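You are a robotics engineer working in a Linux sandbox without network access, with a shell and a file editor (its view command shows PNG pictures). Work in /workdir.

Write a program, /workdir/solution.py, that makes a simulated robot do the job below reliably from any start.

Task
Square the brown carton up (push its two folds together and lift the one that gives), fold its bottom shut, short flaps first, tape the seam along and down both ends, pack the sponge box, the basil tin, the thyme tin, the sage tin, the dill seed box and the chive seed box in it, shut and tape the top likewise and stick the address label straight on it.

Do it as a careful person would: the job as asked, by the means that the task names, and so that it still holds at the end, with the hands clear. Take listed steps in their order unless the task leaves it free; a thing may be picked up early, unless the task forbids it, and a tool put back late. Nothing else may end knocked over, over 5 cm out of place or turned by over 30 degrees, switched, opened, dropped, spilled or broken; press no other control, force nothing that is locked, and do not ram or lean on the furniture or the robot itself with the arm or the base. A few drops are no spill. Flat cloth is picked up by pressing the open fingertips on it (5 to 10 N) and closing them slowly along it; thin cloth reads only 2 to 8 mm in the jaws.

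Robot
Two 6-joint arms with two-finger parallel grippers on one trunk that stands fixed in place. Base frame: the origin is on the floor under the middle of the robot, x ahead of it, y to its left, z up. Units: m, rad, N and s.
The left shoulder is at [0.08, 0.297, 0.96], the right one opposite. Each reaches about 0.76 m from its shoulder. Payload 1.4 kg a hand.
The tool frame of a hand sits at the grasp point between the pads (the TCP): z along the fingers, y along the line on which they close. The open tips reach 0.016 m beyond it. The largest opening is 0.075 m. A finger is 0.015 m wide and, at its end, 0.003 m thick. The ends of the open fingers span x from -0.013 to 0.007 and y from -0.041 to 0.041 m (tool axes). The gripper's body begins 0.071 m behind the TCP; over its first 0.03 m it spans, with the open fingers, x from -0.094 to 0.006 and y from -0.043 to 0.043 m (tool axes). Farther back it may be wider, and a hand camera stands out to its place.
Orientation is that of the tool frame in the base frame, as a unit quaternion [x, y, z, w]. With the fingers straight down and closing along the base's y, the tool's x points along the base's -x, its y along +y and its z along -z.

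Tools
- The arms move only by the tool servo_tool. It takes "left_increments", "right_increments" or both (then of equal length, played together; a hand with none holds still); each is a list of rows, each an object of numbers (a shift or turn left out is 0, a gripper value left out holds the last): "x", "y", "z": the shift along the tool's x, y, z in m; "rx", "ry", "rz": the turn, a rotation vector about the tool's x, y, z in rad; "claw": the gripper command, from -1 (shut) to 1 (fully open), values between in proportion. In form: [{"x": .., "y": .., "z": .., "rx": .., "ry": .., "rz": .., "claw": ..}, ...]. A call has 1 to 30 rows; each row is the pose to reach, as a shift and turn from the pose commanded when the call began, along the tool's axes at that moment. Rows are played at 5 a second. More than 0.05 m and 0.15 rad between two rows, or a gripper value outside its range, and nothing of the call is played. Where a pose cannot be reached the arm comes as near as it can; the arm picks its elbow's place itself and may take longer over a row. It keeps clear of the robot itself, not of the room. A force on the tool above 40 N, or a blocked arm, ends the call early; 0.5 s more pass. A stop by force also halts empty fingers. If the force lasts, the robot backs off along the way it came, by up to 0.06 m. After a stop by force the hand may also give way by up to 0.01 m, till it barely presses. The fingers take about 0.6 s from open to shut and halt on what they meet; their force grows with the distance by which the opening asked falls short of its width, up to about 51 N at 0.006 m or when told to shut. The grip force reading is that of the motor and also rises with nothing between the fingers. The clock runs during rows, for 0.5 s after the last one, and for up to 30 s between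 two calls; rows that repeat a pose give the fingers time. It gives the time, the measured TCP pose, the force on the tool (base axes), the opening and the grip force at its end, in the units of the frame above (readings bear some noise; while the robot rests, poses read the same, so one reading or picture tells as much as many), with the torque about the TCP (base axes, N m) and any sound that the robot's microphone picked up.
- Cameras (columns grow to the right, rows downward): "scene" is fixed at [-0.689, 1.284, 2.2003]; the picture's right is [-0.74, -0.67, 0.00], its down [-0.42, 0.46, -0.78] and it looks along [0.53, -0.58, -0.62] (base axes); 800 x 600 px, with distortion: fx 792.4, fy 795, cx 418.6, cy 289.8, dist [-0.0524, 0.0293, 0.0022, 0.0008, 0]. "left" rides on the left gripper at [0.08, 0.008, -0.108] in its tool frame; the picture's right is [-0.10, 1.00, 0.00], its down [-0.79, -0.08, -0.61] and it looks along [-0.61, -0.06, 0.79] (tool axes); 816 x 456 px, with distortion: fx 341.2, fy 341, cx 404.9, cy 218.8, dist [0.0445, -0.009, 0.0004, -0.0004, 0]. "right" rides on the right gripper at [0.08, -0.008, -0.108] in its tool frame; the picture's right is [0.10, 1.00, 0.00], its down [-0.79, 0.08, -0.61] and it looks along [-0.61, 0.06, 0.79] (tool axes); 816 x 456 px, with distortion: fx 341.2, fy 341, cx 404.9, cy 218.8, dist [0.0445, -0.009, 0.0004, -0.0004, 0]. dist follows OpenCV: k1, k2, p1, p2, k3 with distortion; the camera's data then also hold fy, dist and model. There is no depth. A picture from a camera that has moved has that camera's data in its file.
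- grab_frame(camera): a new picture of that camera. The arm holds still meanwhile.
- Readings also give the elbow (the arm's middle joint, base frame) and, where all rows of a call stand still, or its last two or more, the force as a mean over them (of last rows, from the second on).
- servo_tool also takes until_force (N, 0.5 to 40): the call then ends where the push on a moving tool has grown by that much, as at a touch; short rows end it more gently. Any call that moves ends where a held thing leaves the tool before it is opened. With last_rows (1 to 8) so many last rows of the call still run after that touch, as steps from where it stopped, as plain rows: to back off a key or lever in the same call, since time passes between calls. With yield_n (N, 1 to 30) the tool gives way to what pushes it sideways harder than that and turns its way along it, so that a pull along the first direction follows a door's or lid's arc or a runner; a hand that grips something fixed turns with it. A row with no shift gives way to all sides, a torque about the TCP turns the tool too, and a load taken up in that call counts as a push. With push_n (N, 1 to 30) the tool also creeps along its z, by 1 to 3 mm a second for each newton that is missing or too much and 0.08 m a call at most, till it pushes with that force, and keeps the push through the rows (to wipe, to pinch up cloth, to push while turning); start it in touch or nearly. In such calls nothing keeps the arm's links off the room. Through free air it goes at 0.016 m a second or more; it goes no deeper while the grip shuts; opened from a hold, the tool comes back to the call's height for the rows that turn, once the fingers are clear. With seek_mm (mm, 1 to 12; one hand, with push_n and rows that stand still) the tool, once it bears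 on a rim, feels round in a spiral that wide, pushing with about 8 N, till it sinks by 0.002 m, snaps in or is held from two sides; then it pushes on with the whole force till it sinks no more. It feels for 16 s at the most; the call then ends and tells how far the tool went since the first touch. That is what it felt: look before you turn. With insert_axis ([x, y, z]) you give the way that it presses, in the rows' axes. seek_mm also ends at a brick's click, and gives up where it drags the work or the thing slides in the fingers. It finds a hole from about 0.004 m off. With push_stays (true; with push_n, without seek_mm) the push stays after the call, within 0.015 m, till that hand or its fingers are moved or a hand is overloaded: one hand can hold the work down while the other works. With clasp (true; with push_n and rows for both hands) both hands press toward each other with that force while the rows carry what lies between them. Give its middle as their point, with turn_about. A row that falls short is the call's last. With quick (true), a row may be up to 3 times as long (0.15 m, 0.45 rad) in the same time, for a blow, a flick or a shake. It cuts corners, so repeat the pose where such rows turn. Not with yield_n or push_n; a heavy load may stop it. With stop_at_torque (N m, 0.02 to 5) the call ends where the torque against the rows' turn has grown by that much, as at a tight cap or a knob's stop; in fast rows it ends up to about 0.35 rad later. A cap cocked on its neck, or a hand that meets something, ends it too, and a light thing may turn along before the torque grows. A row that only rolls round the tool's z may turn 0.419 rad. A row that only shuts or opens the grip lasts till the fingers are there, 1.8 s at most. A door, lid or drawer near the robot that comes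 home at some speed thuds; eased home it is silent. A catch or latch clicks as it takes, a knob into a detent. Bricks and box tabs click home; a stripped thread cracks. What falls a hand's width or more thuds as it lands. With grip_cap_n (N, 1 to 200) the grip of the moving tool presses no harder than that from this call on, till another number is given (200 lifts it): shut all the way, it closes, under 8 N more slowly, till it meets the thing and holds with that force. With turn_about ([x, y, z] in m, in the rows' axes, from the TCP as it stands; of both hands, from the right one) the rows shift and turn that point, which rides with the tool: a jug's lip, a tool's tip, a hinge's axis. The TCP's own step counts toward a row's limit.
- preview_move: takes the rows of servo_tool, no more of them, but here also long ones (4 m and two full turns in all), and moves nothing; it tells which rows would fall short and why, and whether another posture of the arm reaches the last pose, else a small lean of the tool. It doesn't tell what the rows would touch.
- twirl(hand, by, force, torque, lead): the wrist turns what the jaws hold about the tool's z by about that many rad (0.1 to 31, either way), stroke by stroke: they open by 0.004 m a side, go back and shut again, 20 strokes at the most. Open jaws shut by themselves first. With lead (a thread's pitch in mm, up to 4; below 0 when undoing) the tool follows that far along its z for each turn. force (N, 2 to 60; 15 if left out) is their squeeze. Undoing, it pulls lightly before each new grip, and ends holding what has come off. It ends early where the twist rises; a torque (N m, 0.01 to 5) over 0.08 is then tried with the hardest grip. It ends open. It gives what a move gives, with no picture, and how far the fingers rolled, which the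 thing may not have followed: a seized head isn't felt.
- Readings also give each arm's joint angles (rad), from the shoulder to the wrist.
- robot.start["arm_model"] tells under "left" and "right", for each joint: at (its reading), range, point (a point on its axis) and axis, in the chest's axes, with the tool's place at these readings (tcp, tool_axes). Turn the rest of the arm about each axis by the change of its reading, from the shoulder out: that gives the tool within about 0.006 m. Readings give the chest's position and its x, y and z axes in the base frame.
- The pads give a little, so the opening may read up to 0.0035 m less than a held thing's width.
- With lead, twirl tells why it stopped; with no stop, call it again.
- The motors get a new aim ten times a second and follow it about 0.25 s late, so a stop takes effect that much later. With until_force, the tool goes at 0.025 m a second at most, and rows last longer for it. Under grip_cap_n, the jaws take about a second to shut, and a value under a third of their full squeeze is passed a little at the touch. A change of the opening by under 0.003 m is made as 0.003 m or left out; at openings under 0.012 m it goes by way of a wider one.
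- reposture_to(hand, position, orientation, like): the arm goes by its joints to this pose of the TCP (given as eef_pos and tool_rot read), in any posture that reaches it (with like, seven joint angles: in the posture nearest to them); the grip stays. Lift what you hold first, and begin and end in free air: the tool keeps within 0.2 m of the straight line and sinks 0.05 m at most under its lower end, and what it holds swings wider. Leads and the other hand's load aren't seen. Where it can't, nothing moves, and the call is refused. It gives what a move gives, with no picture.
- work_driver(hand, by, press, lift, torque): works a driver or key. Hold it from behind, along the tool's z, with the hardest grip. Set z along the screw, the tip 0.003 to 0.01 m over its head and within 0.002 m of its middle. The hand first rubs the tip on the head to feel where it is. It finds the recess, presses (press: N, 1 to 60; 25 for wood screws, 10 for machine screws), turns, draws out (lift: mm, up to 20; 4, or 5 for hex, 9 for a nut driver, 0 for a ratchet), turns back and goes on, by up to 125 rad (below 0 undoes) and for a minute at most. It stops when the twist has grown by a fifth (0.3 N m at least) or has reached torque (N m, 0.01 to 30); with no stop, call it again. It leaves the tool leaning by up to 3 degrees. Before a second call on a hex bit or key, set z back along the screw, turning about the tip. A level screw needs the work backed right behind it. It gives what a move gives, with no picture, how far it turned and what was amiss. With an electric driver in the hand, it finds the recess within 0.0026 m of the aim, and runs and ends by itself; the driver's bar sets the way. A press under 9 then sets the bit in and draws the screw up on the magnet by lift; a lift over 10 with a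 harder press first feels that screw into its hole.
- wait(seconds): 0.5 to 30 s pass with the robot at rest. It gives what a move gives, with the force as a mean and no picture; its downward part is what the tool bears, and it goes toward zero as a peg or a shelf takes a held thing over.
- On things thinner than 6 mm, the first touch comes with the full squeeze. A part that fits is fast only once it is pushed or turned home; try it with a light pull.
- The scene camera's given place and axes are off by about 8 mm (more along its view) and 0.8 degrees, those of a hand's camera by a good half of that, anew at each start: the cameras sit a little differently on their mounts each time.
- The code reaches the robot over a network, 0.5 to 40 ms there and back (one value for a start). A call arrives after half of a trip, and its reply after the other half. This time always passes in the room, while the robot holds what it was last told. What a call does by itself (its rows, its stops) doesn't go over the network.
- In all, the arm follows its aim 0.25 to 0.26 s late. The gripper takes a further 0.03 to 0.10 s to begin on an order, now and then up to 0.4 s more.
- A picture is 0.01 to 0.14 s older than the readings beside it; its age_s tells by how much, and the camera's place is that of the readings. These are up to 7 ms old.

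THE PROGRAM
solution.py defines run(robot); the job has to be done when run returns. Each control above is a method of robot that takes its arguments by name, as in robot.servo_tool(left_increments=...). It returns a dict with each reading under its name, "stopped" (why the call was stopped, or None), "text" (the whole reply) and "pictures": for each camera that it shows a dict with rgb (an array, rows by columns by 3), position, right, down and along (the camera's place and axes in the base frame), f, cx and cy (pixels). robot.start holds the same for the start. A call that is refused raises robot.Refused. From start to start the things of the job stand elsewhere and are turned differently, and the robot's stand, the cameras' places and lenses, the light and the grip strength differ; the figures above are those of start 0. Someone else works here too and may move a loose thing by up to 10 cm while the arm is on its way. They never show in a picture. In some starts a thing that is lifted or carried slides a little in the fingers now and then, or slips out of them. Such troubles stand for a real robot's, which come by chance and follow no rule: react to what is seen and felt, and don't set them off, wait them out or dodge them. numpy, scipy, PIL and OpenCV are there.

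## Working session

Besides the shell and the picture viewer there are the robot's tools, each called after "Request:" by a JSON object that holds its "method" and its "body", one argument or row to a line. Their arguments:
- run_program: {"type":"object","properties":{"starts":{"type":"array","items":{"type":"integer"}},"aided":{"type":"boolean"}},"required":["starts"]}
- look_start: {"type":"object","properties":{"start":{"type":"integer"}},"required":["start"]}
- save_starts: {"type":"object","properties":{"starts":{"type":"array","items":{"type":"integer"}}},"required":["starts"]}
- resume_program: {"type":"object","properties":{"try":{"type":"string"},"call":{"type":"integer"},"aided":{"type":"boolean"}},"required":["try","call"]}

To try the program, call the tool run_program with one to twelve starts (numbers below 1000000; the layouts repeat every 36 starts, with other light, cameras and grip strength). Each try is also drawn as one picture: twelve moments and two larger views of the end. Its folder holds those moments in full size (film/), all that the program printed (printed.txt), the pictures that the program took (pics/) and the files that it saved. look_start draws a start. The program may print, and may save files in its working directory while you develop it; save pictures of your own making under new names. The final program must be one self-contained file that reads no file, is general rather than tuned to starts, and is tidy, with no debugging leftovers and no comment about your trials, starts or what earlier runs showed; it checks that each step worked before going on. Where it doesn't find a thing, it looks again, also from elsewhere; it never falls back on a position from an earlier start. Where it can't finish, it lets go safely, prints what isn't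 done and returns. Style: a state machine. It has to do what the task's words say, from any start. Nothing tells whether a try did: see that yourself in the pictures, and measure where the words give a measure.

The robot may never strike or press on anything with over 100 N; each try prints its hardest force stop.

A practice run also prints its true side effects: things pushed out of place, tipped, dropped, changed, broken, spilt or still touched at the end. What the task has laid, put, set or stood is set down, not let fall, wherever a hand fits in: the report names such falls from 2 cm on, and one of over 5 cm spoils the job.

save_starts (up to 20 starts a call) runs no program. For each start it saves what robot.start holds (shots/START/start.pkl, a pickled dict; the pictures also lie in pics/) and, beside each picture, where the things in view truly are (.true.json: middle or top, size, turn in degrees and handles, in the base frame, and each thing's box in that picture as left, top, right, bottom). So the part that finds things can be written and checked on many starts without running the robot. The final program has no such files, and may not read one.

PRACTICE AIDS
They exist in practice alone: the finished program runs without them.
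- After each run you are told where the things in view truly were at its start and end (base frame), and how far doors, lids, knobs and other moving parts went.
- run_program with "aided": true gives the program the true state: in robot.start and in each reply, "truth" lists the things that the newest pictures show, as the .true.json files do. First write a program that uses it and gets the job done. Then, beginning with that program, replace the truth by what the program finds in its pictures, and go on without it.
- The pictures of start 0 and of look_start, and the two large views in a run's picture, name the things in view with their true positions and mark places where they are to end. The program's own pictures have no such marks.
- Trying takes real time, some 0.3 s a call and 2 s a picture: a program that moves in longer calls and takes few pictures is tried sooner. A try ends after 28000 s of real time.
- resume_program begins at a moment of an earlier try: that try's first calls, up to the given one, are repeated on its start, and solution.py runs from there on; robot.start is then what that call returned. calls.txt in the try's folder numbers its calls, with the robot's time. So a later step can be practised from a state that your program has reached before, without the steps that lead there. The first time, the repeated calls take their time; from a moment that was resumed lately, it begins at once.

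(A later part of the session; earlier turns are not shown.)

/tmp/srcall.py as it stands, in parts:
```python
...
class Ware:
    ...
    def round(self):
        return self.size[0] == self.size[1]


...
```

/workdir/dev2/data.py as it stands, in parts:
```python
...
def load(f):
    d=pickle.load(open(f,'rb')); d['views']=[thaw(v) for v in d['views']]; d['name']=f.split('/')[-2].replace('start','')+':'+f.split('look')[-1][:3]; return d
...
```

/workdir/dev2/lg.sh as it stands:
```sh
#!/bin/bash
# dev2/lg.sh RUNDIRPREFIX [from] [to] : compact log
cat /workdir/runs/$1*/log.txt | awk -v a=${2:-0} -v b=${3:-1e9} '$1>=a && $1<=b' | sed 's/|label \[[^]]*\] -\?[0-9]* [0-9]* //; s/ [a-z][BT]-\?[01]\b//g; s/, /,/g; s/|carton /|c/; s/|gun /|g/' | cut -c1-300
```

```bash
cd /workdir; for s in 3 18 19; do echo $s; dev2/lg.sh 091_start$s | grep -E "open_up|break_open" | cut -c1-160 | sed -n 3,9p; done; dev2/lg.sh 091_start16 480 560 | grep -E "open_up|break_open" | cut -c1-160 | sed -n 3,9p
```

```text
3
228.7 open_up:1471 bW178 lW2 rW2 |c[0.511,0.057,0.742] -91 0 |g[0.495,-0.319,0.778] 4 0 l[503,183,740]F[0,0,0]w0 r[495,-218,740]F[0,0,2]w0
229.9 open_up:1478 bW178 lW2 rW2 |c[0.511,0.057,0.742] -91 0 |g[0.495,-0.319,0.778] 4 0 l[504,176,740]F[-5,1,1]w0 r[498,-210,747]F[-3,0,0]w0
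232.3 open_up:1480 bW178 lW2 rW2 |c[0.511,0.058,0.742] -91 0 |g[0.495,-0.319,0.778] 4 0 l[500,166,738]F[-3,6,0]w0 r[497,-200,746]F[2,-6,-1]w0
235.1 break_open:1501 bW174 lW6 rW6 |c[0.512,0.06,0.742] -90 0 |g[0.495,-0.319,0.778] 4 0 l[501,164,739]F[-5,16,1]w0 r[500,-193,757]F[5,-14,-1]w0
237.7 break_open:1504 bW154 lW26 rW26 |c[0.513,0.059,0.742] -91 0 |g[0.495,-0.319,0.778] 4 0 l[502,164,739]F[-4,15,-2]w0 r[501,-179,808]F[0,-16,3]w0
242.5 open_up:1484 bW106 lW74 rW74 |c[0.508,-0.061,0.746] -92 0 l[500,50,739]F[-6,4,0]w0 r[496,-211,888]F[4,-2,1]w0
244.6 open_up:1490 bW92 lW88 rW88 |c[0.508,-0.061,0.744] -92 1 l[500,50,739]F[-6,4,-1]w0 r[496,-180,887]F[4,-2,7]w0
18
229.3 open_up:1471 bW178 lW2 rW2 |c[0.373,0.028,0.742] -94 0 |g[0.391,-0.353,0.778] 9 0 l[370,155,739]F[0,0,2]w0 r[342,-245,740]F[-1,-1,6]w0
230.4 open_up:1478 bW178 lW2 rW2 |c[0.373,0.028,0.742] -94 0 |g[0.391,-0.353,0.778] 9 0 l[368,152,738]F[-3,5,8]w0 r[344,-238,745]F[2,0,-2]w0
232.8 open_up:1480 bW178 lW2 rW2 |c[0.374,0.042,0.742] -94 0 l[369,149,738]F[2,9,10]w0 r[348,-217,750]F[4,-3,-2]w0
235.5 break_open:1501 bW174 lW6 rW6 |c[0.375,0.042,0.742] -94 0 l[369,146,739]F[-1,21,10]w0 r[349,-214,761]F[1,-13,-1]w0
238.1 break_open:1504 bW153 lW27 rW27 |c[0.375,0.041,0.742] -93 0 l[369,146,739]F[4,20,7]w0 r[352,-199,813]F[-2,-13,2]w0
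242.9 open_up:1484 bW107 lW73 rW73 |c[0.397,-0.082,0.743] -101 1 l[405,27,739]F[-4,7,3]w0 r[362,-235,888]F[4,-2,1]w0
245.0 open_up:1490 bW93 lW87 rW87 |c[0.397,-0.082,0.743] -101 1 l[405,27,739]F[-3,7,3]w0 r[368,-201,892]F[2,-2,11]w0
19
233.5 open_up:1471 bW178 lW2 rW2 |c[0.441,0.009,0.742] -92 0 |g[0.411,-0.389,0.778] -9 0 l[433,136,739]F[0,0,3]w0 r[419,-266,739]F[-2,-1,2]w0
234.7 open_up:1478 bW178 lW2 rW2 |c[0.441,0.009,0.742] -92 0 |g[0.411,-0.389,0.778] -9 0 l[432,134,738]F[-4,6,6]w0 r[421,-257,744]F[0,-1,-3]w0
237.0 open_up:1480 bW178 lW2 rW2 |c[0.442,0.012,0.742] -92 0 |g[0.411,-0.389,0.778] -9 0 l[433,121,739]F[0,6,5]w0 r[422,-246,747]F[0,-6,-1]w0
239.8 break_open:1501 bW174 lW6 rW6 |c[0.443,0.012,0.742] -92 0 |g[0.411,-0.389,0.778] -9 0 l[433,117,740]F[-4,18,4]w0 r[425,-241,758]F[3,-15,0]w0
242.4 break_open:1504 bW153 lW27 rW27 |c[0.443,0.011,0.742] -92 0 l[434,117,740]F[-5,17,2]w0 r[426,-227,809]F[0,-15,2]w0
247.2 open_up:1484 bW106 lW74 rW74 |c[0.436,-0.108,0.745] -93 0 l[428,4,740]F[-1,3,1]w0 r[421,-259,889]F[-4,0,1]w0
249.3 open_up:1490 bW92 lW88 rW88 |c[0.436,-0.108,0.743] -93 1 l[428,4,740]F[-1,3,0]w0 r[421,-226,889]F[2,-3,9]w0
517.2 open_up:1471 bW178 lW2 rW2 |c[0.459,0.127,0.742] -89 0 l[446,253,738]F[-1,-1,1]w0 r[452,-148,738]F[0,-1,2]w0
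518.4 open_up:1478 bW178 lW2 rW2 |c[0.459,0.127,0.742] -89 0 l[446,250,737]F[0,4,6]w0 r[453,-139,743]F[-1,-1,-1]w0
520.7 open_up:1480 bW178 lW2 rW2 |c[0.46,0.135,0.742] -89 0 l[446,242,738]F[-4,7,5]w0 r[454,-124,747]F[4,-3,-2]w0
523.5 break_open:1501 bW174 lW6 rW6 |c[0.46,0.134,0.742] -89 0 l[447,238,739]F[2,17,2]w0 r[456,-120,757]F[-1,-15,-1]w0
526.0 break_open:1504 bW153 lW27 rW27 |c[0.46,0.133,0.742] -88 0 l[447,238,739]F[3,17,3]w0 r[457,-105,809]F[0,-16,2]w0
531.0 open_up:1484 bW104 lW76 rW76 |c[0.469,0.003,0.745] -100 0 l[478,113,740]F[-6,3,0]w0 r[435,-142,888]F[-5,-2,0]w0
533.4 open_up:1490 bW92 lW88 rW88 |c[0.468,0.003,0.744] -101 1 l[479,113,740]F[-5,4,0]w0 r[438,-114,889]F[1,-1,10]w0
```

```bash
cd /workdir; cat > /tmp/a.py <<'E'
import pickle,glob,numpy as np
R=[]
for f in glob.glob('/workdir/runs/090*/out.pkl'):
    for o in pickle.load(open(f,'rb')): R.append((o[0],round(o[7]*1e3,1),o[1]*1e3,o[2],o[5],f.split('_start')[1][:2],round(o[8]*1e3,1)))
for r in sorted(R): print(*[float(x) if not isinstance(x,str) else x for x in r])
E
python /tmp/a.py | column -c 200
```

```text
bash: column: command not found
Exception ignored on flushing sys.stdout:
BrokenPipeError: [Errno 32] Broken pipe
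```

```bash
cd /workdir; dev2/lg.sh 091_start3 1118 1310 | grep -v look | cut -c1-200; echo; dev2/lg.sh 091_start18 1020 1220 | grep -E "spread|fold_" | cut -c1-200
```

```text
1118.5 shove:1416 bT4 bW93 lB90 lW87 |c[0.529,-0.038,0.792] -87 90 l[444,96,848]F[-3,2,1]w0 r[382,-186,972]F[-2,1,0]w75
1124.7 shove:1416 bT4 lB90 lW87 rB90 rW87 |c[0.529,-0.038,0.792] -87 90 l[444,96,848]F[-2,1,2]w0 r[457,-187,847]F[-3,0,2]w0
1126.8 shove:1417 bT4 bW93 lB90 lW87 rW87 |c[0.529,-0.036,0.792] -86 90 l[446,70,825]F[0,4,2]w0 r[458,-157,825]F[-3,-5,4]w0
1129.0 shove:1418 bT4 bW93 lB90 lW87 rW87 |c[0.52,-0.03,0.792] -82 90 l[424,69,821]F[-4,3,0]w0 r[460,-155,823]F[-5,-2,2]w0
1130.5 shove:1421 bT4 bW93 lB90 lW87 rW87 |c[0.519,-0.03,0.792] -82 90 l[415,96,846]F[2,-1,-2]w0 r[465,-182,846]F[1,1,-3]w0
1145.8 spread:1541 bT4 bW93 lW87 rW87 |c[0.519,-0.03,0.792] -82 90 l[388,-50,939]F[-7,3,0]w0 r[377,-185,971]F[-1,1,0]w75
1154.0 spread:1541 bT4 bW93 lW87 rW87 |c[0.519,-0.03,0.792] -82 90 l[389,-50,939]F[-3,2,1]w0 r[504,-29,953]F[-6,-3,-2]w0
1155.5 spread:1542 bB90 bT4 bW93 lW87 |c[0.519,-0.03,0.792] -82 90 l[389,-50,901]F[0,0,2]w0 r[503,-30,913]F[0,0,1]w0
1158.7 spread:1543 bB90 bW93 fT-8 lW87 |c[0.519,-0.03,0.792] -82 90 l[371,-52,897]F[7,0,1]w0 r[524,-26,910]F[-8,-2,0]w0
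1160.8 spread:1544 bT4 bW93 lW87 rW87 |c[0.519,-0.03,0.792] -82 90 l[387,-50,936]F[0,0,-3]w0 r[507,-29,950]F[0,1,-3]w0
1178.3 shove:1416 bT4 bW93 lB90 lW87 |c[0.505,-0.033,0.792] -86 90 l[420,99,848]F[-1,0,2]w0 r[377,-185,971]F[-2,2,0]w75
1183.5 shove:1416 bT4 lB90 lW87 rB90 rW87 |c[0.505,-0.033,0.792] -86 90 l[420,99,847]F[0,0,1]w0 r[436,-181,850]F[0,0,1]w0
1185.5 shove:1417 bT4 bW93 lB90 lW87 rW87 |c[0.506,-0.033,0.792] -86 90 l[421,72,824]F[-1,5,3]w0 r[436,-154,825]F[0,-4,3]w0
1187.7 shove:1418 bT4 bW93 lB90 lW87 rW87 |c[0.512,-0.029,0.792] -82 90 l[420,70,821]F[4,2,0]w0 r[457,-154,822]F[-4,-2,0]w0
1189.2 shove:1421 bT4 bW93 lB90 lW87 rW87 |c[0.512,-0.029,0.792] -82 90 l[415,98,846]F[1,-1,-2]w0 r[465,-181,847]F[1,2,-4]w0
1205.1 spread:1541 bT4 bW93 lW87 rW87 |c[0.512,-0.029,0.792] -82 90 l[382,-48,938]F[5,-2,0]w0 r[377,-185,972]F[-2,2,1]w75
1212.9 spread:1541 bT4 bW93 lW87 rW87 |c[0.512,-0.029,0.792] -82 90 l[382,-48,938]F[1,0,-1]w0 r[497,-29,952]F[-7,-2,-2]w0
1214.3 spread:1542 bB90 bT4 bW93 lW87 |c[0.512,-0.029,0.792] -82 90 l[381,-47,901]F[0,0,2]w0 r[497,-29,914]F[-1,0,2]w0
1217.7 spread:1543 bB90 bW93 fT-9 lW87 |c[0.512,-0.029,0.792] -82 90 l[363,-51,897]F[7,0,0]w0 r[517,-26,909]F[-8,-2,1]w0
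1220.0 spread:1544 bT4 bW93 fT-2 lW87 rW87 |c[0.512,-0.029,0.792] -82 90 l[381,-49,936]F[0,0,-2]w0 r[502,-28,950]F[0,0,-3]w0
1236.2 spread:1541 bT4 bW93 fT-2 lW87 rW87 |c[0.512,-0.029,0.792] -82 90 l[381,-48,940]F[-4,3,1]w0 r[372,-186,973]F[0,0,1]w75
1244.0 spread:1541 bT4 bW93 fT-2 lW87 rW87 |c[0.512,-0.029,0.792] -82 90 l[381,-48,940]F[-2,1,0]w0 r[498,-30,951]F[0,0,0]w0
1245.5 spread:1542 bB90 bT4 bW93 fT-2 lW87 |c[0.512,-0.029,0.792] -82 90 l[381,-49,900]F[1,0,2]w0 r[496,-29,913]F[2,0,2]w0
1248.8 spread:1543 bB90 bT-2 bW93 fT-10 lW87 |c[0.512,-0.029,0.792] -82 90 l[362,-51,898]F[8,1,0]w0 r[518,-26,909]F[-8,-3,1]w0
1251.3 spread:1544 bB90 bT3 bW93 fT-2 lW87 |c[0.512,-0.029,0.792] -82 90 l[380,-48,936]F[-3,1,-3]w0 r[501,-28,949]F[1,0,-3]w0
1269.0 spread:1541 bT3 bW93 fT-2 lW87 rW87 |c[0.512,-0.029,0.792] -82 90 l[384,-47,941]F[-1,0,2]w0 r[372,-185,973]F[-1,1,1]w74
1278.0 spread:1541 bT3 bW93 fT-2 lW87 rW87 |c[0.512,-0.029,0.792] -82 90 l[383,-47,940]F[0,0,1]w0 r[498,-29,955]F[-5,-1,-2]w0
1279.5 spread:1542 bB90 bT3 bW93 fT-2 lW87 |c[0.512,-0.029,0.792] -82 90 l[383,-48,901]F[1,0,2]w0 r[497,-30,912]F[0,1,3]w0
1282.8 spread:1543 bB90 bT-2 bW93 fT-10 lW87 |c[0.512,-0.029,0.792] -82 90 l[362,-51,897]F[7,0,1]w0 r[519,-26,909]F[-9,-3,1]w0
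1285.2 spread:1544 bB90 bT2 bW93 lW87 |c[0.512,-0.029,0.792] -82 90 l[380,-48,935]F[-1,0,-1]w0 r[501,-27,948]F[0,0,-4]w0
1303.4 run:2028 bT2 bW93 rB90 rW87 |c[0.512,-0.029,0.792] -82 90 |g[0.366,-0.348,0.778] 55 0 l[289,459,974]F[-4,-3,-1]w75 r[371,-186,972]F[-1,1,1]w75
1307.6 run:2028 bT2 bW93 rW87 |c[0.512,-0.029,0.792] -82 90 |g[0.366,-0.348,0.778] 55 0 l[289,459,974]F[1,0,2]w75 r[332,-330,962]F[1,-1,-2]w75

1053.4 spread:1541 bT4 bW92 lW88 rW88 |c[0.48,-0.046,0.792] -72 90 l[354,-87,940]F[-3,3,0]w0 r[324,-204,970]F[-2,3,0]w75
1061.6 spread:1541 bT4 bW92 lW88 rW88 |c[0.48,-0.046,0.792] -72 90 l[354,-87,940]F[-1,1,0]w0 r[466,-49,950]F[-5,-2,-2]w0
1063.0 spread:1542 bB90 bT4 bW92 lW88 |c[0.48,-0.046,0.792] -72 90 l[355,-86,900]F[0,0,2]w0 r[465,-50,911]F[0,0,1]w0
1066.1 spread:1543 bB90 bW92 fT-8 lW88 |c[0.48,-0.046,0.792] -72 90 l[339,-92,898]F[4,-1,-1]w0 r[482,-44,906]F[-7,-2,0]w0
1068.3 spread:1544 bT4 bW92 lW88 rW88 |c[0.48,-0.046,0.792] -72 90 l[353,-88,937]F[0,-1,-2]w0 r[469,-48,947]F[0,1,-3]w0
1083.4 spread:1541 bT4 bW92 lW88 rW88 |c[0.48,-0.046,0.792] -72 90 l[355,-86,941]F[-5,4,-1]w0 r[319,-202,970]F[0,0,-1]w75
1092.0 spread:1541 bT4 bW92 lW88 rW88 |c[0.48,-0.046,0.792] -72 90 l[356,-87,942]F[-1,2,0]w0 r[466,-50,949]F[-2,0,0]w0
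1093.4 spread:1542 bB90 bT4 bW92 lW88 |c[0.48,-0.046,0.792] -72 90 l[355,-87,901]F[0,1,2]w0 r[466,-50,910]F[1,-1,2]w0
1096.6 spread:1543 bB90 bW92 fT-9 lW88 rW88 |c[0.48,-0.046,0.792] -72 90 l[338,-93,898]F[7,-2,-1]w0 r[483,-44,906]F[-8,-3,0]w0
1098.7 spread:1544 bB90 bT3 bW92 lW88 rW88 |c[0.48,-0.046,0.792] -72 90 l[353,-88,937]F[-1,1,-3]w0 r[469,-48,947]F[-1,0,-2]w0
1114.8 spread:1541 bB90 bT3 bW92 lW88 rW88 |c[0.48,-0.046,0.792] -72 90 l[353,-86,940]F[-3,3,0]w0 r[320,-202,971]F[1,-1,-1]w75
1123.0 spread:1541 bB90 bT3 bW92 lW88 rW88 |c[0.48,-0.046,0.792] -72 90 l[354,-86,940]F[-2,2,1]w0 r[466,-50,949]F[1,1,2]w0
1124.4 spread:1542 bB90 bT3 bW92 lW88 rW88 |c[0.48,-0.046,0.792] -72 90 l[354,-86,900]F[0,0,2]w0 r[466,-51,910]F[0,0,2]w0
1127.7 spread:1543 bB90 bT-2 bW92 fB90 fT-10 lW88 |c[0.48,-0.046,0.792] -72 90 l[337,-94,897]F[6,0,0]w0 r[485,-43,906]F[-7,-3,1]w0
1130.1 spread:1544 bB90 bT3 bW92 fT-2 lW88 rW88 |c[0.48,-0.046,0.792] -72 90 l[352,-87,938]F[0,0,-2]w0 r[469,-49,947]F[4,2,0]w0
1146.4 spread:1541 bB90 bT3 bW92 fT-2 lW88 rW88 |c[0.48,-0.046,0.792] -72 90 l[353,-86,939]F[-3,2,0]w0 r[319,-202,970]F[1,0,0]w75
1154.5 spread:1541 bB90 bT3 bW92 fT-2 lW88 rW88 |c[0.48,-0.046,0.792] -72 90 l[354,-87,940]F[-2,2,1]w0 r[465,-50,949]F[-1,0,1]w0
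1155.9 spread:1542 bB90 bT3 bW92 fT-2 lW88 rW88 |c[0.48,-0.046,0.792] -72 90 l[355,-86,901]F[0,1,3]w0 r[465,-50,910]F[0,0,1]w0
1159.3 spread:1543 bB90 bT-2 bW92 fB90 fT-10 lW88 |c[0.48,-0.046,0.792] -72 90 l[336,-93,898]F[6,-1,0]w0 r[485,-43,906]F[-8,-3,1]w0
1161.6 spread:1544 bB90 bT2 bW92 lW88 rW88 |c[0.48,-0.046,0.792] -72 90 l[353,-87,938]F[0,-1,-3]w0 r[469,-48,948]F[-4,-1,-2]w0
1178.8 spread:1541 bB90 bT2 bW92 lW88 rW88 |c[0.48,-0.046,0.792] -72 90 l[353,-86,940]F[-2,1,0]w0 r[321,-204,969]F[-1,3,1]w75
1188.0 spread:1541 bB90 bT2 bW92 lW88 rW88 |c[0.48,-0.046,0.792] -72 90 l[354,-86,940]F[-1,2,0]w0 r[465,-49,949]F[-5,0,-2]w0
1189.4 spread:1542 bB90 bT2 bW92 lW88 rW88 |c[0.48,-0.046,0.792] -72 90 l[354,-86,901]F[0,-1,3]w0 r[465,-49,910]F[0,1,2]w0
1192.8 spread:1543 bB90 bT-3 bW92 fB90 fT-10 lW88 |c[0.481,-0.046,0.792] -72 90 l[336,-94,897]F[6,0,-1]w0 r[485,-43,906]F[-8,-3,0]w0
1195.1 spread:1544 bB90 bT2 bW92 lW88 rW88 |c[0.481,-0.046,0.792] -72 90 l[353,-88,938]F[0,0,-3]w0 r[469,-48,946]F[1,1,-3]w0
```

```bash
cd /workdir; python /tmp/a.py | paste - - - - ; for r in 085_start0 086_start2 086_start5 086_start7 088_start16; do echo $r; dev2/lg.sh $r | grep -E "spread" | cut -c1-180 | sed -n 3,6p; done; dev2/lg.sh 091_start3 584 700 | grep -E "swing" | cut -c1-180
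```

```text
0.15 0.0 4.5 0.55 -2.0 18 0.0	0.15 4.6 4.5 0.3 18.0 0/ -1.2	0.15 4.9 4.5 0.55 14.0 0/ -1.5	0.15 5.1 4.5 0.3 14.0 0/ -2.0
0.15 5.2 4.5 0.3 26.0 18 -0.3	0.15 5.2 4.5 0.3 26.0 18 -0.2	0.15 5.7 4.5 0.55 18.0 18 -0.1	0.15 6.3 4.5 0.55 14.0 0/ -0.8
0.15 6.6 6.5 0.55 14.0 0/ -2.8	0.15 6.9 6.5 0.55 14.0 18 -0.6	0.15 7.2 6.5 0.3 14.0 18 -0.3	0.15 7.5 6.5 0.3 14.0 0/ -1.9
0.15 7.5 6.5 0.3 14.0 18 -0.1	0.15 7.6 6.5 0.3 14.0 0/ -1.1	0.15 7.8 6.5 0.55 14.0 0/ -1.3	0.15 7.8 6.5 0.55 14.0 18 -0.6
0.15 8.8 8.5 0.3 14.0 18 -0.1	0.15 9.2 8.5 0.55 18.0 0/ -1.0	0.15 9.4 8.5 0.3 14.0 18 -0.1	0.15 9.4 8.5 0.55 14.0 18 -0.1
0.15 9.5 8.5 0.3 18.0 0/ -0.1	0.15 9.6 8.5 0.3 14.0 0/ -3.0	0.15 10.0 8.5 0.55 -1.0 18 -0.4	0.15 10.7 8.5 0.55 14.0 0/ -2.3
0.3 0.0 6.5 0.55 -2.0 18 0.0	0.3 0.0 8.5 0.55 -2.0 18 0.0	0.3 3.9 4.5 0.3 22.0 18 -0.7	0.3 4.9 4.5 0.3 26.0 0/ -2.0
0.3 5.1 4.5 0.3 26.0 18 -0.4	0.3 5.2 4.5 0.55 18.0 0/ -2.1	0.3 5.6 6.5 0.3 14.0 18 -0.4	0.3 5.7 4.5 0.55 18.0 18 -0.0
0.3 5.8 6.5 0.3 -1.0 3/ -2.0	0.3 5.9 4.5 0.55 18.0 18 -0.2	0.3 6.1 4.5 0.55 22.0 0/ -2.4	0.3 6.1 6.5 0.3 14.0 18 0.1
0.3 7.0 6.5 0.3 14.0 0/ -2.4	0.3 7.2 6.5 0.3 14.0 0/ -1.3	0.3 7.2 8.5 0.3 14.0 18 -0.5	0.3 7.3 4.5 0.3 14.0 0/ -2.7
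0.3 7.6 6.5 0.55 14.0 0/ -1.6	0.3 8.1 6.5 0.55 -1.0 18 -0.1	0.3 9.1 8.5 0.3 -1.0 18 -0.1	0.3 9.1 8.5 0.3 14.0 0/ -3.0
0.3 9.2 6.5 0.55 -1.0 0/ -2.6	0.3 9.2 8.5 0.3 14.0 0/ -2.0	0.3 9.4 8.5 0.55 14.0 0/ -2.6	0.3 9.6 8.5 0.55 -1.0 18 -0.7
0.3 9.6 8.5 0.55 14.0 0/ -2.8	0.45 0.0 8.5 0.55 -2.0 18 0.0	0.45 4.6 4.5 0.3 99.0 0/ -2.9	0.45 4.8 4.5 0.3 99.0 0/ -3.4
0.45 5.1 4.5 0.3 22.0 18 0.1	0.45 5.2 4.5 0.3 18.0 18 -0.5	0.45 5.4 4.5 0.3 22.0 3/ -4.3	0.45 5.5 4.5 0.55 26.0 0/ -2.7
0.45 5.7 4.5 0.55 22.0 0/ -2.8	0.45 5.9 4.5 0.55 14.0 18 -0.1	0.45 6.1 4.5 0.55 18.0 18 -1.0	0.45 6.7 6.5 0.3 14.0 18 -0.4
0.45 6.8 6.5 0.55 14.0 3/ -4.0	0.45 7.0 6.5 0.3 14.0 18 -0.1	0.45 7.1 6.5 0.3 14.0 0/ -3.1	0.45 7.3 6.5 0.3 14.0 0/ -2.5
0.45 7.6 6.5 0.55 18.0 0/ -4.0	0.45 8.2 6.5 0.55 14.0 0/ -3.7	0.45 8.3 6.5 0.55 14.0 18 -1.0	0.45 8.8 8.5 0.3 14.0 18 -0.2
0.45 9.3 8.5 0.55 -1.0 3/ -3.8	0.45 9.4 8.5 0.3 14.0 18 0.0	0.45 9.5 6.5 0.55 14.0 18 -0.6	0.45 9.6 8.5 0.55 14.0 0/ -3.1
0.45 9.9 8.5 0.3 14.0 0/ -3.4	0.45 10.5 8.5 0.3 14.0 0/ -3.5	0.45 10.7 8.5 0.55 18.0 0/ -3.6	0.45 11.5 8.5 0.55 -1.0 18 -1.2
085_start0
086_start2
734.0 spread:1264 bB90 bT6 bW92 lW88 |c[0.479,0.051,0.792] -74 90 l[339,27,897]F[1,0,-2]w0 r[547,25,924]F[-4,-2,0]w0
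736.2 spread:1265 bT6 bW92 lW88 rW88 |c[0.479,0.051,0.792] -74 90 l[384,31,936]F[-3,0,-3]w0 r[501,21,954]F[1,1,-2]w0
1038.7 spread:1263 bB90 bT6 bW92 lW88 |c[0.455,0.057,0.792] -94 90 l[335,79,936]F[3,-1,1]w0 r[303,-78,982]F[1,-1,0]w75
1046.1 spread:1263 bT6 bW92 lW88 rW88 |c[0.455,0.057,0.792] -94 90 l[335,79,936]F[2,-1,1]w0 r[427,44,956]F[-2,-2,0]w0
086_start5
783.8 spread:1264 bW93 fT-2 lT-2 lW87 rW87 |c[0.513,0.072,0.792] -46 90 l[346,31,899]F[4,-1,1]w0 r[547,36,916]F[-6,-2,0]w0
786.0 spread:1265 bT2 bW93 lT-2 lW87 rW87 |c[0.511,0.072,0.792] -46 90 l[387,36,939]F[2,-1,-3]w0 r[505,29,945]F[-1,-1,-2]w0
1145.0 spread:1263 bT2 bW93 lW87 rW87 |c[0.503,0.12,0.792] -82 90 l[383,115,940]F[-4,1,0]w0 r[371,-41,975]F[0,0,2]w75
1151.5 spread:1263 bT2 bW93 lW87 rW87 |c[0.503,0.12,0.792] -82 90 l[383,115,940]F[-3,0,0]w0 r[480,105,951]F[-4,-2,-1]w0
086_start7
694.1 spread:1264 bT4 bW93 fT-2 lW87 rW87 |c[0.462,0.053,0.792] -51 90 l[297,26,900]F[0,1,-1]w0 r[497,8,915]F[-4,-2,-1]w0
696.3 spread:1265 bT4 bW93 fT-2 lW87 rW87 |c[0.462,0.053,0.792] -51 90 l[339,26,939]F[0,0,-2]w0 r[454,7,946]F[0,-1,-4]w0
1019.0 spread:1263 bT4 bW93 lW87 rW87 |c[0.446,0.056,0.792] -93 90 l[326,75,941]F[-5,0,-1]w0 r[299,-78,974]F[0,0,1]w74
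1026.4 spread:1263 bT4 bW93 lW87 rW87 |c[0.446,0.056,0.792] -93 90 l[327,75,941]F[-3,0,0]w0 r[418,45,948]F[-3,-4,-1]w0
088_start16
757.8 spread:1532 bW92 fT-2 lB90 lT-8 lW88 rW88 |c[0.478,0.087,0.794] -46 90 l[312,47,900]F[-1,0,-1]w0 r[517,45,916]F[-1,0,2]w0
759.9 spread:1533 bW92 fT-2 lB90 lT-8 lW88 rW88 |c[0.479,0.087,0.792] -46 89 l[355,51,939]F[-1,-1,-3]w0 r[472,41,946]F[-2,-1,-2]w0
625.1 swing:1733 fB90 lB90 lW88 rB90 rW88 |c[0.368,0.013,0.866] -88 90 l[379,145,863]F[3,1,-2]w0 r[337,-103,974]F[-1,0,1]w75
630.0 swing:1733 fB90 lB90 lW88 rB90 rW88 |c[0.368,0.013,0.866] -88 90 l[379,145,863]F[1,0,-1]w0 r[396,-124,864]F[-1,-1,2]w0
631.9 swing:1735 fB90 lB90 lW88 rB90 rW88 |c[0.376,0.009,0.866] -87 90 l[382,121,871]F[-2,9,4]w0 r[398,-102,871]F[-2,-12,1]w0
636.8 swing:1736 fB90 lB90 lW88 rB90 rW88 |c[0.388,0.009,0.952] -86 141 l[395,122,940]F[-6,7,-2]w0 r[415,-102,939]F[-5,-7,-1]w0
642.5 swing:1737 fB90 lB90 lW88 rB90 rW88 |c[0.451,0.012,0.899] -86 175 l[450,124,877]F[0,6,1]w0 r[468,-99,878]F[-7,-7,0]w0
644.0 swing:1738 fB90 lB90 lW88 rB90 rW88 |c[0.459,0.013,0.895] -84 180 l[451,147,871]F[8,0,0]w0 r[468,-121,872]F[10,1,-1]w0
655.2 swing:1733 bT7 fB90 lB90 lW88 |c[0.459,0.014,0.895] -84 180 l[394,138,817]F[2,0,0]w0 r[355,-126,962]F[2,-1,-1]w75
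659.7 swing:1733 bT7 lB90 lW88 rW88 |c[0.459,0.014,0.895] -84 180 l[394,138,817]F[2,1,-1]w0 r[432,-129,819]F[-4,0,1]w0
661.5 swing:1735 bT7 bW92 lB90 lW88 rW88 |c[0.462,0.011,0.895] -84 180 l[399,115,826]F[-4,12,4]w0 r[428,-106,821]F[-2,-11,0]w0
665.3 swing:1736 bT7 fB90 lB90 lW88 rW88 |c[0.491,0.013,0.908] -86 146 l[404,118,883]F[-6,6,-1]w0 r[436,-104,883]F[-5,-8,-1]w0
671.3 swing:1737 bT7 fB90 lB90 lW88 rW87 |c[0.518,0.017,0.814] -84 98 l[430,119,840]F[-7,8,1]w0 r[466,-101,839]F[-7,-9,0]w0
672.9 swing:1738 bT7 bW93 lB90 lW87 rW87 |c[0.522,0.018,0.792] -85 90 l[432,141,835]F[1,0,0]w0 r[466,-124,835]F[8,1,-1]w0
```

```bash
cd /workdir; dev2/lg.sh 086_start2 1030 1150 | grep -E "spread|fold_short" | cut -c1-180; echo; dev2/lg.sh 086_start7 1010 1130 | grep -E "spread|fold_short" | cut -c1-180; echo;  dev2/lg.sh 091_start19 980 1060 | grep -E "spread|fold_short" | cut -c1-180; dev2/lg.sh 091_start19 574 680 | grep -E "swing" | cut -c1-180; sed -n 1,141p src/b_arms.py
```

```text
1038.7 spread:1263 bB90 bT6 bW92 lW88 |c[0.455,0.057,0.792] -94 90 l[335,79,936]F[3,-1,1]w0 r[303,-78,982]F[1,-1,0]w75
1046.1 spread:1263 bT6 bW92 lW88 rW88 |c[0.455,0.057,0.792] -94 90 l[335,79,936]F[2,-1,1]w0 r[427,44,956]F[-2,-2,0]w0
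1050.2 spread:1264 bB90 bT4 bW92 lW88 |c[0.429,0.08,0.792] -85 90 l[285,84,896]F[4,1,0]w0 r[484,41,924]F[-2,-1,0]w0
1052.3 spread:1265 bT5 bW92 lW88 rW88 |c[0.429,0.08,0.792] -85 90 l[327,80,934]F[0,0,-3]w0 r[438,46,954]F[0,0,-2]w0
1068.6 spread:1263 bB90 bT5 bW92 lW88 |c[0.429,0.08,0.792] -85 90 l[308,83,936]F[-3,1,-1]w0 r[266,4,1009]F[-1,2,-2]w75
1073.2 spread:1263 bT5 bW92 lW88 rW88 |c[0.429,0.08,0.792] -85 90 l[308,83,936]F[-2,1,0]w0 r[402,63,953]F[-2,-1,1]w0
1077.5 spread:1264 bB90 bT-2 bW92 lW88 |c[0.409,0.086,0.792] -80 90 l[259,80,894]F[3,0,0]w0 r[457,68,921]F[-4,-3,0]w0
1079.7 spread:1265 bT-2 bW92 lW88 rW88 |c[0.409,0.086,0.792] -80 90 l[299,84,935]F[0,-1,-2]w0 r[415,65,955]F[0,0,-3]w0
1093.3 fold_short:1276 bT-2 bW92 lB90 lW88 |c[0.409,0.086,0.792] -80 90 l[278,204,889]F[-3,0,-2]w0 r[246,7,1008]F[0,2,0]w75
1102.5 fold_short:1276 bT-2 lB90 lW88 rW88 |c[0.409,0.086,0.792] -80 90 l[279,204,890]F[0,0,0]w0 r[326,-76,903]F[0,0,2]w0
1107.0 fold_short:1277 bW92 lB90 lT159 lW88 rB90 rT138 rW88 |c[0.409,0.084,0.792] -80 90 l[287,157,796]F[0,-4,-1]w0 r[319,-23,809]F[-5,-1,2]w0
1119.2 fold_short:1279 bT-2 bW92 lT97 lW88 rT85 rW88 |c[0.409,0.083,0.792] -80 90 l[287,149,892]F[-1,0,-3]w0 r[317,-19,905]F[0,1,-3]w0

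1019.0 spread:1263 bT4 bW93 lW87 rW87 |c[0.446,0.056,0.792] -93 90 l[326,75,941]F[-5,0,-1]w0 r[299,-78,974]F[0,0,1]w74
1026.4 spread:1263 bT4 bW93 lW87 rW87 |c[0.446,0.056,0.792] -93 90 l[327,75,941]F[-3,0,0]w0 r[418,45,948]F[-3,-4,-1]w0
1030.4 spread:1264 bB90 bT-11 bW92 fT-13 lW87 rW87 |c[0.449,0.058,0.792] -91 90 l[288,77,901]F[8,1,0]w0 r[461,44,911]F[-10,-2,1]w0
1032.6 spread:1265 bB90 bW93 lW87 rW87 |c[0.449,0.058,0.792] -91 90 l[318,75,939]F[0,0,-1]w0 r[430,45,947]F[2,1,-3]w0
1046.3 fold_short:1276 bB90 bW93 lB90 lW87 |c[0.449,0.058,0.792] -91 90 l[343,197,895]F[-3,0,0]w0 r[259,2,1002]F[0,-1,1]w75
1055.1 fold_short:1276 lB90 lW87 rB90 rW87 |c[0.449,0.058,0.792] -91 90 l[344,197,896]F[-2,0,0]w0 r[340,-85,895]F[1,0,2]w0
1059.7 fold_short:1277 bW93 lB90 lT148 lW87 rB90 rT150 rW87 |c[0.449,0.059,0.792] -91 90 l[344,147,803]F[1,-5,3]w0 r[340,-35,802]F[1,3,1]w0
1072.0 fold_short:1279 bW93 lB90 lT91 lW87 rT91 rW87 |c[0.449,0.059,0.792] -91 90 l[343,141,897]F[0,0,-2]w0 r[340,-29,898]F[5,3,1]w0

1015.4 fold_short:1556 bW93 lB90 lW87 rW87 |c[0.464,-0.127,0.792] -82 90 l[337,-7,895]F[-3,2,-1]w0 r[293,-260,972]F[2,-2,0]w75
1019.3 fold_short:1556 lB90 lW87 rW87 |c[0.464,-0.127,0.792] -82 90 |g[0.284,-0.392,0.778] 51 0 l[338,-7,895]F[-2,1,0]w0 r[377,-284,896]F[-4,1,-1]w0
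1024.0 fold_short:1557 bW93 lB90 lT155 lW87 rB90 rT150 rW87 |c[0.464,-0.127,0.792] -82 90 l[345,-54,802]F[-4,3,1]w0 r[369,-236,802]F[2,5,2]w0
1036.2 fold_short:1559 bW93 lB90 lT94 lW87 rT91 rW87 |c[0.464,-0.127,0.792] -82 90 l[347,-63,897]F[5,-3,-1]w0 r[369,-230,896]F[0,1,-2]w0
615.2 swing:1733 fB90 lB91 lW87 rB95 rW87 |c[0.335,-0.028,0.866] -89 90 l[348,104,864]F[3,0,-2]w0 r[336,-168,973]F[0,0,2]w75
621.1 swing:1733 fB90 lB91 lW87 rB95 rW87 |c[0.335,-0.028,0.866] -89 90 l[348,104,864]F[2,-1,-2]w0 r[362,-165,865]F[0,-2,3]w0
622.9 swing:1735 fB90 lB91 lW87 rB95 rW87 |c[0.342,-0.033,0.866] -88 90 l[351,79,873]F[-4,13,2]w0 r[363,-144,870]F[0,-13,-1]w0
627.9 swing:1736 fB90 lB91 lW87 rB95 rW87 |c[0.357,-0.031,0.951] -87 145 l[366,82,940]F[-6,7,0]w0 r[379,-143,938]F[-4,-6,-2]w0
633.5 swing:1737 fB90 lB90 lW87 rB94 rW87 |c[0.419,-0.03,0.896] -87 180 l[419,82,875]F[-6,7,-1]w0 r[433,-141,877]F[-6,-6,1]w0
635.1 swing:1738 fB90 lB90 lW87 rB94 rW87 |c[0.421,-0.029,0.895] -88 180 l[421,105,872]F[4,-1,0]w0 r[432,-165,871]F[-2,1,1]w0
647.9 swing:1733 fB90 lB90 lW87 |c[0.423,-0.031,0.895] -87 180 l[366,99,818]F[1,1,1]w0 r[317,-168,961]F[3,-1,-2]w75
653.9 swing:1733 lB90 lW87 rW87 |c[0.423,-0.031,0.895] -87 180 l[366,99,818]F[1,0,1]w0 r[390,-172,819]F[-5,0,1]w0
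655.8 swing:1735 lB90 lW87 rW87 |c[0.425,-0.033,0.895] -87 180 l[370,74,826]F[-2,12,3]w0 r[389,-149,824]F[0,-12,3]w0
659.5 swing:1736 fB90 lB90 lW87 rW87 |c[0.46,-0.034,0.884] -90 127 l[375,76,883]F[-5,8,-2]w0 r[394,-148,882]F[-2,-6,-1]w0
665.5 swing:1737 lB90 lW87 rW87 |c[0.477,-0.031,0.794] -88 90 l[404,76,839]F[-6,7,0]w0 r[424,-146,838]F[-5,-7,1]w0
667.1 swing:1738 lB90 lW87 rW87 |c[0.477,-0.031,0.792] -89 90 l[404,99,836]F[-4,0,0]w0 r[424,-169,836]F[-6,1,0]w0
# ------------------------------------------------------------------ the arms

LEFT, RIGHT = HANDS = ('left', 'right')
SIDE = {LEFT: 1.0, RIGHT: -1.0}
OTHER = {LEFT: RIGHT, RIGHT: LEFT}
DOWN = np.diag([-1.0, 1.0, -1.0])
LIMITS = np.array([[-2.58, 3.02], [-1.536, 2.06], [0.035, 3.054], [-1.536, 1.536], [0.035, 3.107], [-2.06, 2.06]])
UPPER_ARM, FOREARM, WRIST_LINK = 0.264, vec(-0.06, 0, 0.245), 0.074
WRIST_TO_TCP = vec(0.044, 0, 0.1663)
FINGERTIP = vec(0, 0, 0.016)
JAW = 0.075
STIFFNESS = vec(350, 350, 300, 11, 10.5, 11)
RESTING = vec(0, 0.2, 1.7, 1.24, 1.57, 0)
LEVERS = vec(0.45, 0.45, 0.35, 0.25, 0.2, 0.15)


def shoulder(hand):
    return vec(0.06, 0.3 * SIDE[hand], 0.96)


def chain(hand, q):
    """The joints' places, the wrist link's orientation and the tool pose."""
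    mirror = -SIDE[hand]
    A = Rz(mirror * q[0])
    top = shoulder(hand) + 0.02 * A[:, 0]
    elbow = top + A @ Ry(q[1])[:, 2] * UPPER_ARM
    knuckle = elbow + A @ Ry(q[1] + q[2]) @ FOREARM
    link = A @ Ry(q[1] + q[2] + q[3])
    wrist = knuckle + link[:, 2] * WRIST_LINK
    R = link @ Rx(mirror * (q[4] - np.pi / 2)) @ Rz(mirror * q[5])
    return (top, elbow, knuckle, wrist), link, pose(wrist + R @ WRIST_TO_TCP, R)


def forward(hand, q):
    return chain(hand, q)[2]


def solve(hand, T):
    """Joint angles for a tool pose, and how far each, and the arm's stretch, keeps from its limit."""
    mirror, R = -SIDE[hand], T[:3, :3]
    wrist = T[:3, 3] - R @ WRIST_TO_TCP - shoulder(hand)
    azimuth = np.arctan2(wrist[1], wrist[0])
    M = Rz(-azimuth) @ R
    pitch = wrap(np.arctan2(M[0, 2], M[2, 2]) - 2.1) + 2.1
    out = np.hypot(*wrist[:2]) - 0.02 - WRIST_LINK * np.sin(pitch)
    up = wrist[2] - WRIST_LINK * np.cos(pitch)
    a, b, d = UPPER_ARM, norm(FOREARM), np.hypot(out, up)
    bend = np.arccos(np.clip((d * d - a * a - b * b) / (2 * a * b), -1, 1))
    lift = np.arctan2(out, up) - np.arctan2(b * np.sin(bend), a + b * np.cos(bend))
    elbow = bend + np.arctan2(-FOREARM[0], FOREARM[2])
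    swing = np.arcsin(np.clip(-M[1, 2], -1, 1))
    q = vec(mirror * azimuth, lift, elbow, pitch - lift - elbow, mirror * swing + np.pi / 2,
            mirror * np.arctan2(M[1, 0], M[1, 1]))
    return q, np.r_[np.minimum(q - LIMITS[:, 0], LIMITS[:, 1] - q), (a + b - 0.002 - d) * 10]


def inverse(hand, T):
    q, margins = solve(hand, T)
    return q, margins.min()


def joint_axes(hand, q):
    (top, elbow, knuckle, wrist), link, T = chain(hand, q)
    mirror, across = -SIDE[hand], link[:, 1]
    origins = np.array([shoulder(hand), top, elbow, knuckle, wrist, wrist])
    return origins, np.array([mirror * Z, across, across, across, mirror * link[:, 0], mirror * T[:3, 2]]), T


def torques(hand, q, point, force):
    origins, directions, _ = joint_axes(hand, q)
    return np.cross(directions, point - origins) @ force


RESTING_LEVERS = {hand: torques(hand, RESTING, forward(hand, RESTING)[:3, 3], np.eye(3)).T for hand in HANDS}


def droop(hand, q):
    """What the arm's own weight bends each joint beyond its reading."""
    origins, directions, T = joint_axes(hand, q)
    centres = np.r_[(origins[1:4] + origins[2:5]) / 2, [origins[4], origins[4] + T[:3, :3] @ vec(0.005, 0, 0.07)]]
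    weights = 9.81 * vec(1.4, 1.0, 0.45, 0.4, 0.75) * (np.arange(1, 6) >= np.arange(6)[:, None])
    moments = weights @ centres - weights.sum(1)[:, None] * origins
    torque = (np.cross(Z, moments) * directions).sum(1)
    return rad(vec(0, 0.03, 0.03, 0.3, 0.3, 0) * torque + vec(0, 0.05, 0.1, 0.15, 0.15, 0.15) * np.tanh(torque / 0.05))


def actual(hand, q, errors):
    """The tool's pose at readings q, given the joints' errors and the tool's shift in the resting posture."""
    return shifted(forward(hand, q + errors[:6] + droop(hand, q)), errors[6:9] - RESTING_LEVERS[hand] @ errors[:6])


def pressing(hand, T, force, point=FINGERTIP):
    """The pose to command so that the soft arm stands at T while a point of the tool exerts a force."""
    q = inverse(hand, T)[0]
    bent = q + torques(hand, q, apply(T, point), np.asarray(force, float)) / STIFFNESS
    return forward(hand, bent) @ inv(forward(hand, q)) @ T


def reachable(hand, T):
    """T itself, or the pose nearest to it that the arm can take."""
    q, margin = inverse(hand, T)
    if margin > 0.008:
        return T

    def miss(q):
        P = forward(hand, q)
        return np.r_[P[:3, 3] - T[:3, 3], 0.015 * rotvec(P[:3, :3] @ T[:3, :3].T)]

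    low, high = LIMITS[:, 0] + 0.008, LIMITS[:, 1] - 0.008
    low[2] = 0.45
    return forward(hand, least_squares(miss, np.clip(q, low + 1e-4, high - 1e-4), bounds=(low, high), max_nfev=25).x)


@functools.lru_cache(maxsize=None)
def hand_parts(width):
    """Spheres round each finger, the plate behind them, the motor and the camera, in the tool's frame."""
    steps = np.linspace(0, 1, 7)[:, None]
    fingers = [np.concatenate([vec(x0, side * (width / 2 + y0), 0.016) * (1 - steps) + vec(x1, side * (width / 2 + y1), -0.056) * steps
                               for x0, x1 in ((0.007, 0.007), (-0.004, -0.045), (-0.014, -0.096))
                               for y0, y1 in ((0, 0), (0.003, 0.028))]) for side in (-1, 1)]
    slide = 0.045 + 0.28 * width
    plate = grid(np.linspace(-0.094, 0.006, 5), np.linspace(-slide, slide, 5), (-0.06, -0.086))
    camera = apply(pose((0.087, 0, -0.117), Ry(-0.656)), grid((-0.012, 0.012), (-0.02, 0, 0.02), (-0.003, 0.003)))
    return [*map(balls, fingers), balls(plate), balls(grid([-0.044], [0], (-0.11, -0.14, -0.17)), 0.032),
            balls(np.r_[grid((0, 0.025, 0.05), [0], [-0.123]), camera], 0.012)]


def arm_parts(hand, q):
    """The tool's pose, and spheres round the upper arm, the forearm and the wrist."""
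    (top, elbow, knuckle, wrist), link, T = chain(hand, q)
    steps, back = np.linspace(0, 1, 7)[:, None], link[:, 0]
    return T, [balls(top + (elbow - top) * steps[2:], 0.05), balls(elbow + (knuckle - elbow) * steps[1:], 0.045),
               balls([wrist, wrist - 0.04 * back, wrist - 0.07 * back, (knuckle + wrist) / 2 - 0.06 * back], 0.036)]


def camera_mount(hand, errors=np.zeros(15)):
    side = SIDE[hand]
    R = axes((-0.609, -0.059 * side, 0.791), (-0.097 * side, 0.9953, 0))
    return pose((0.08, 0.008 * side, -0.1077), R) @ nudge(errors[9:])
```

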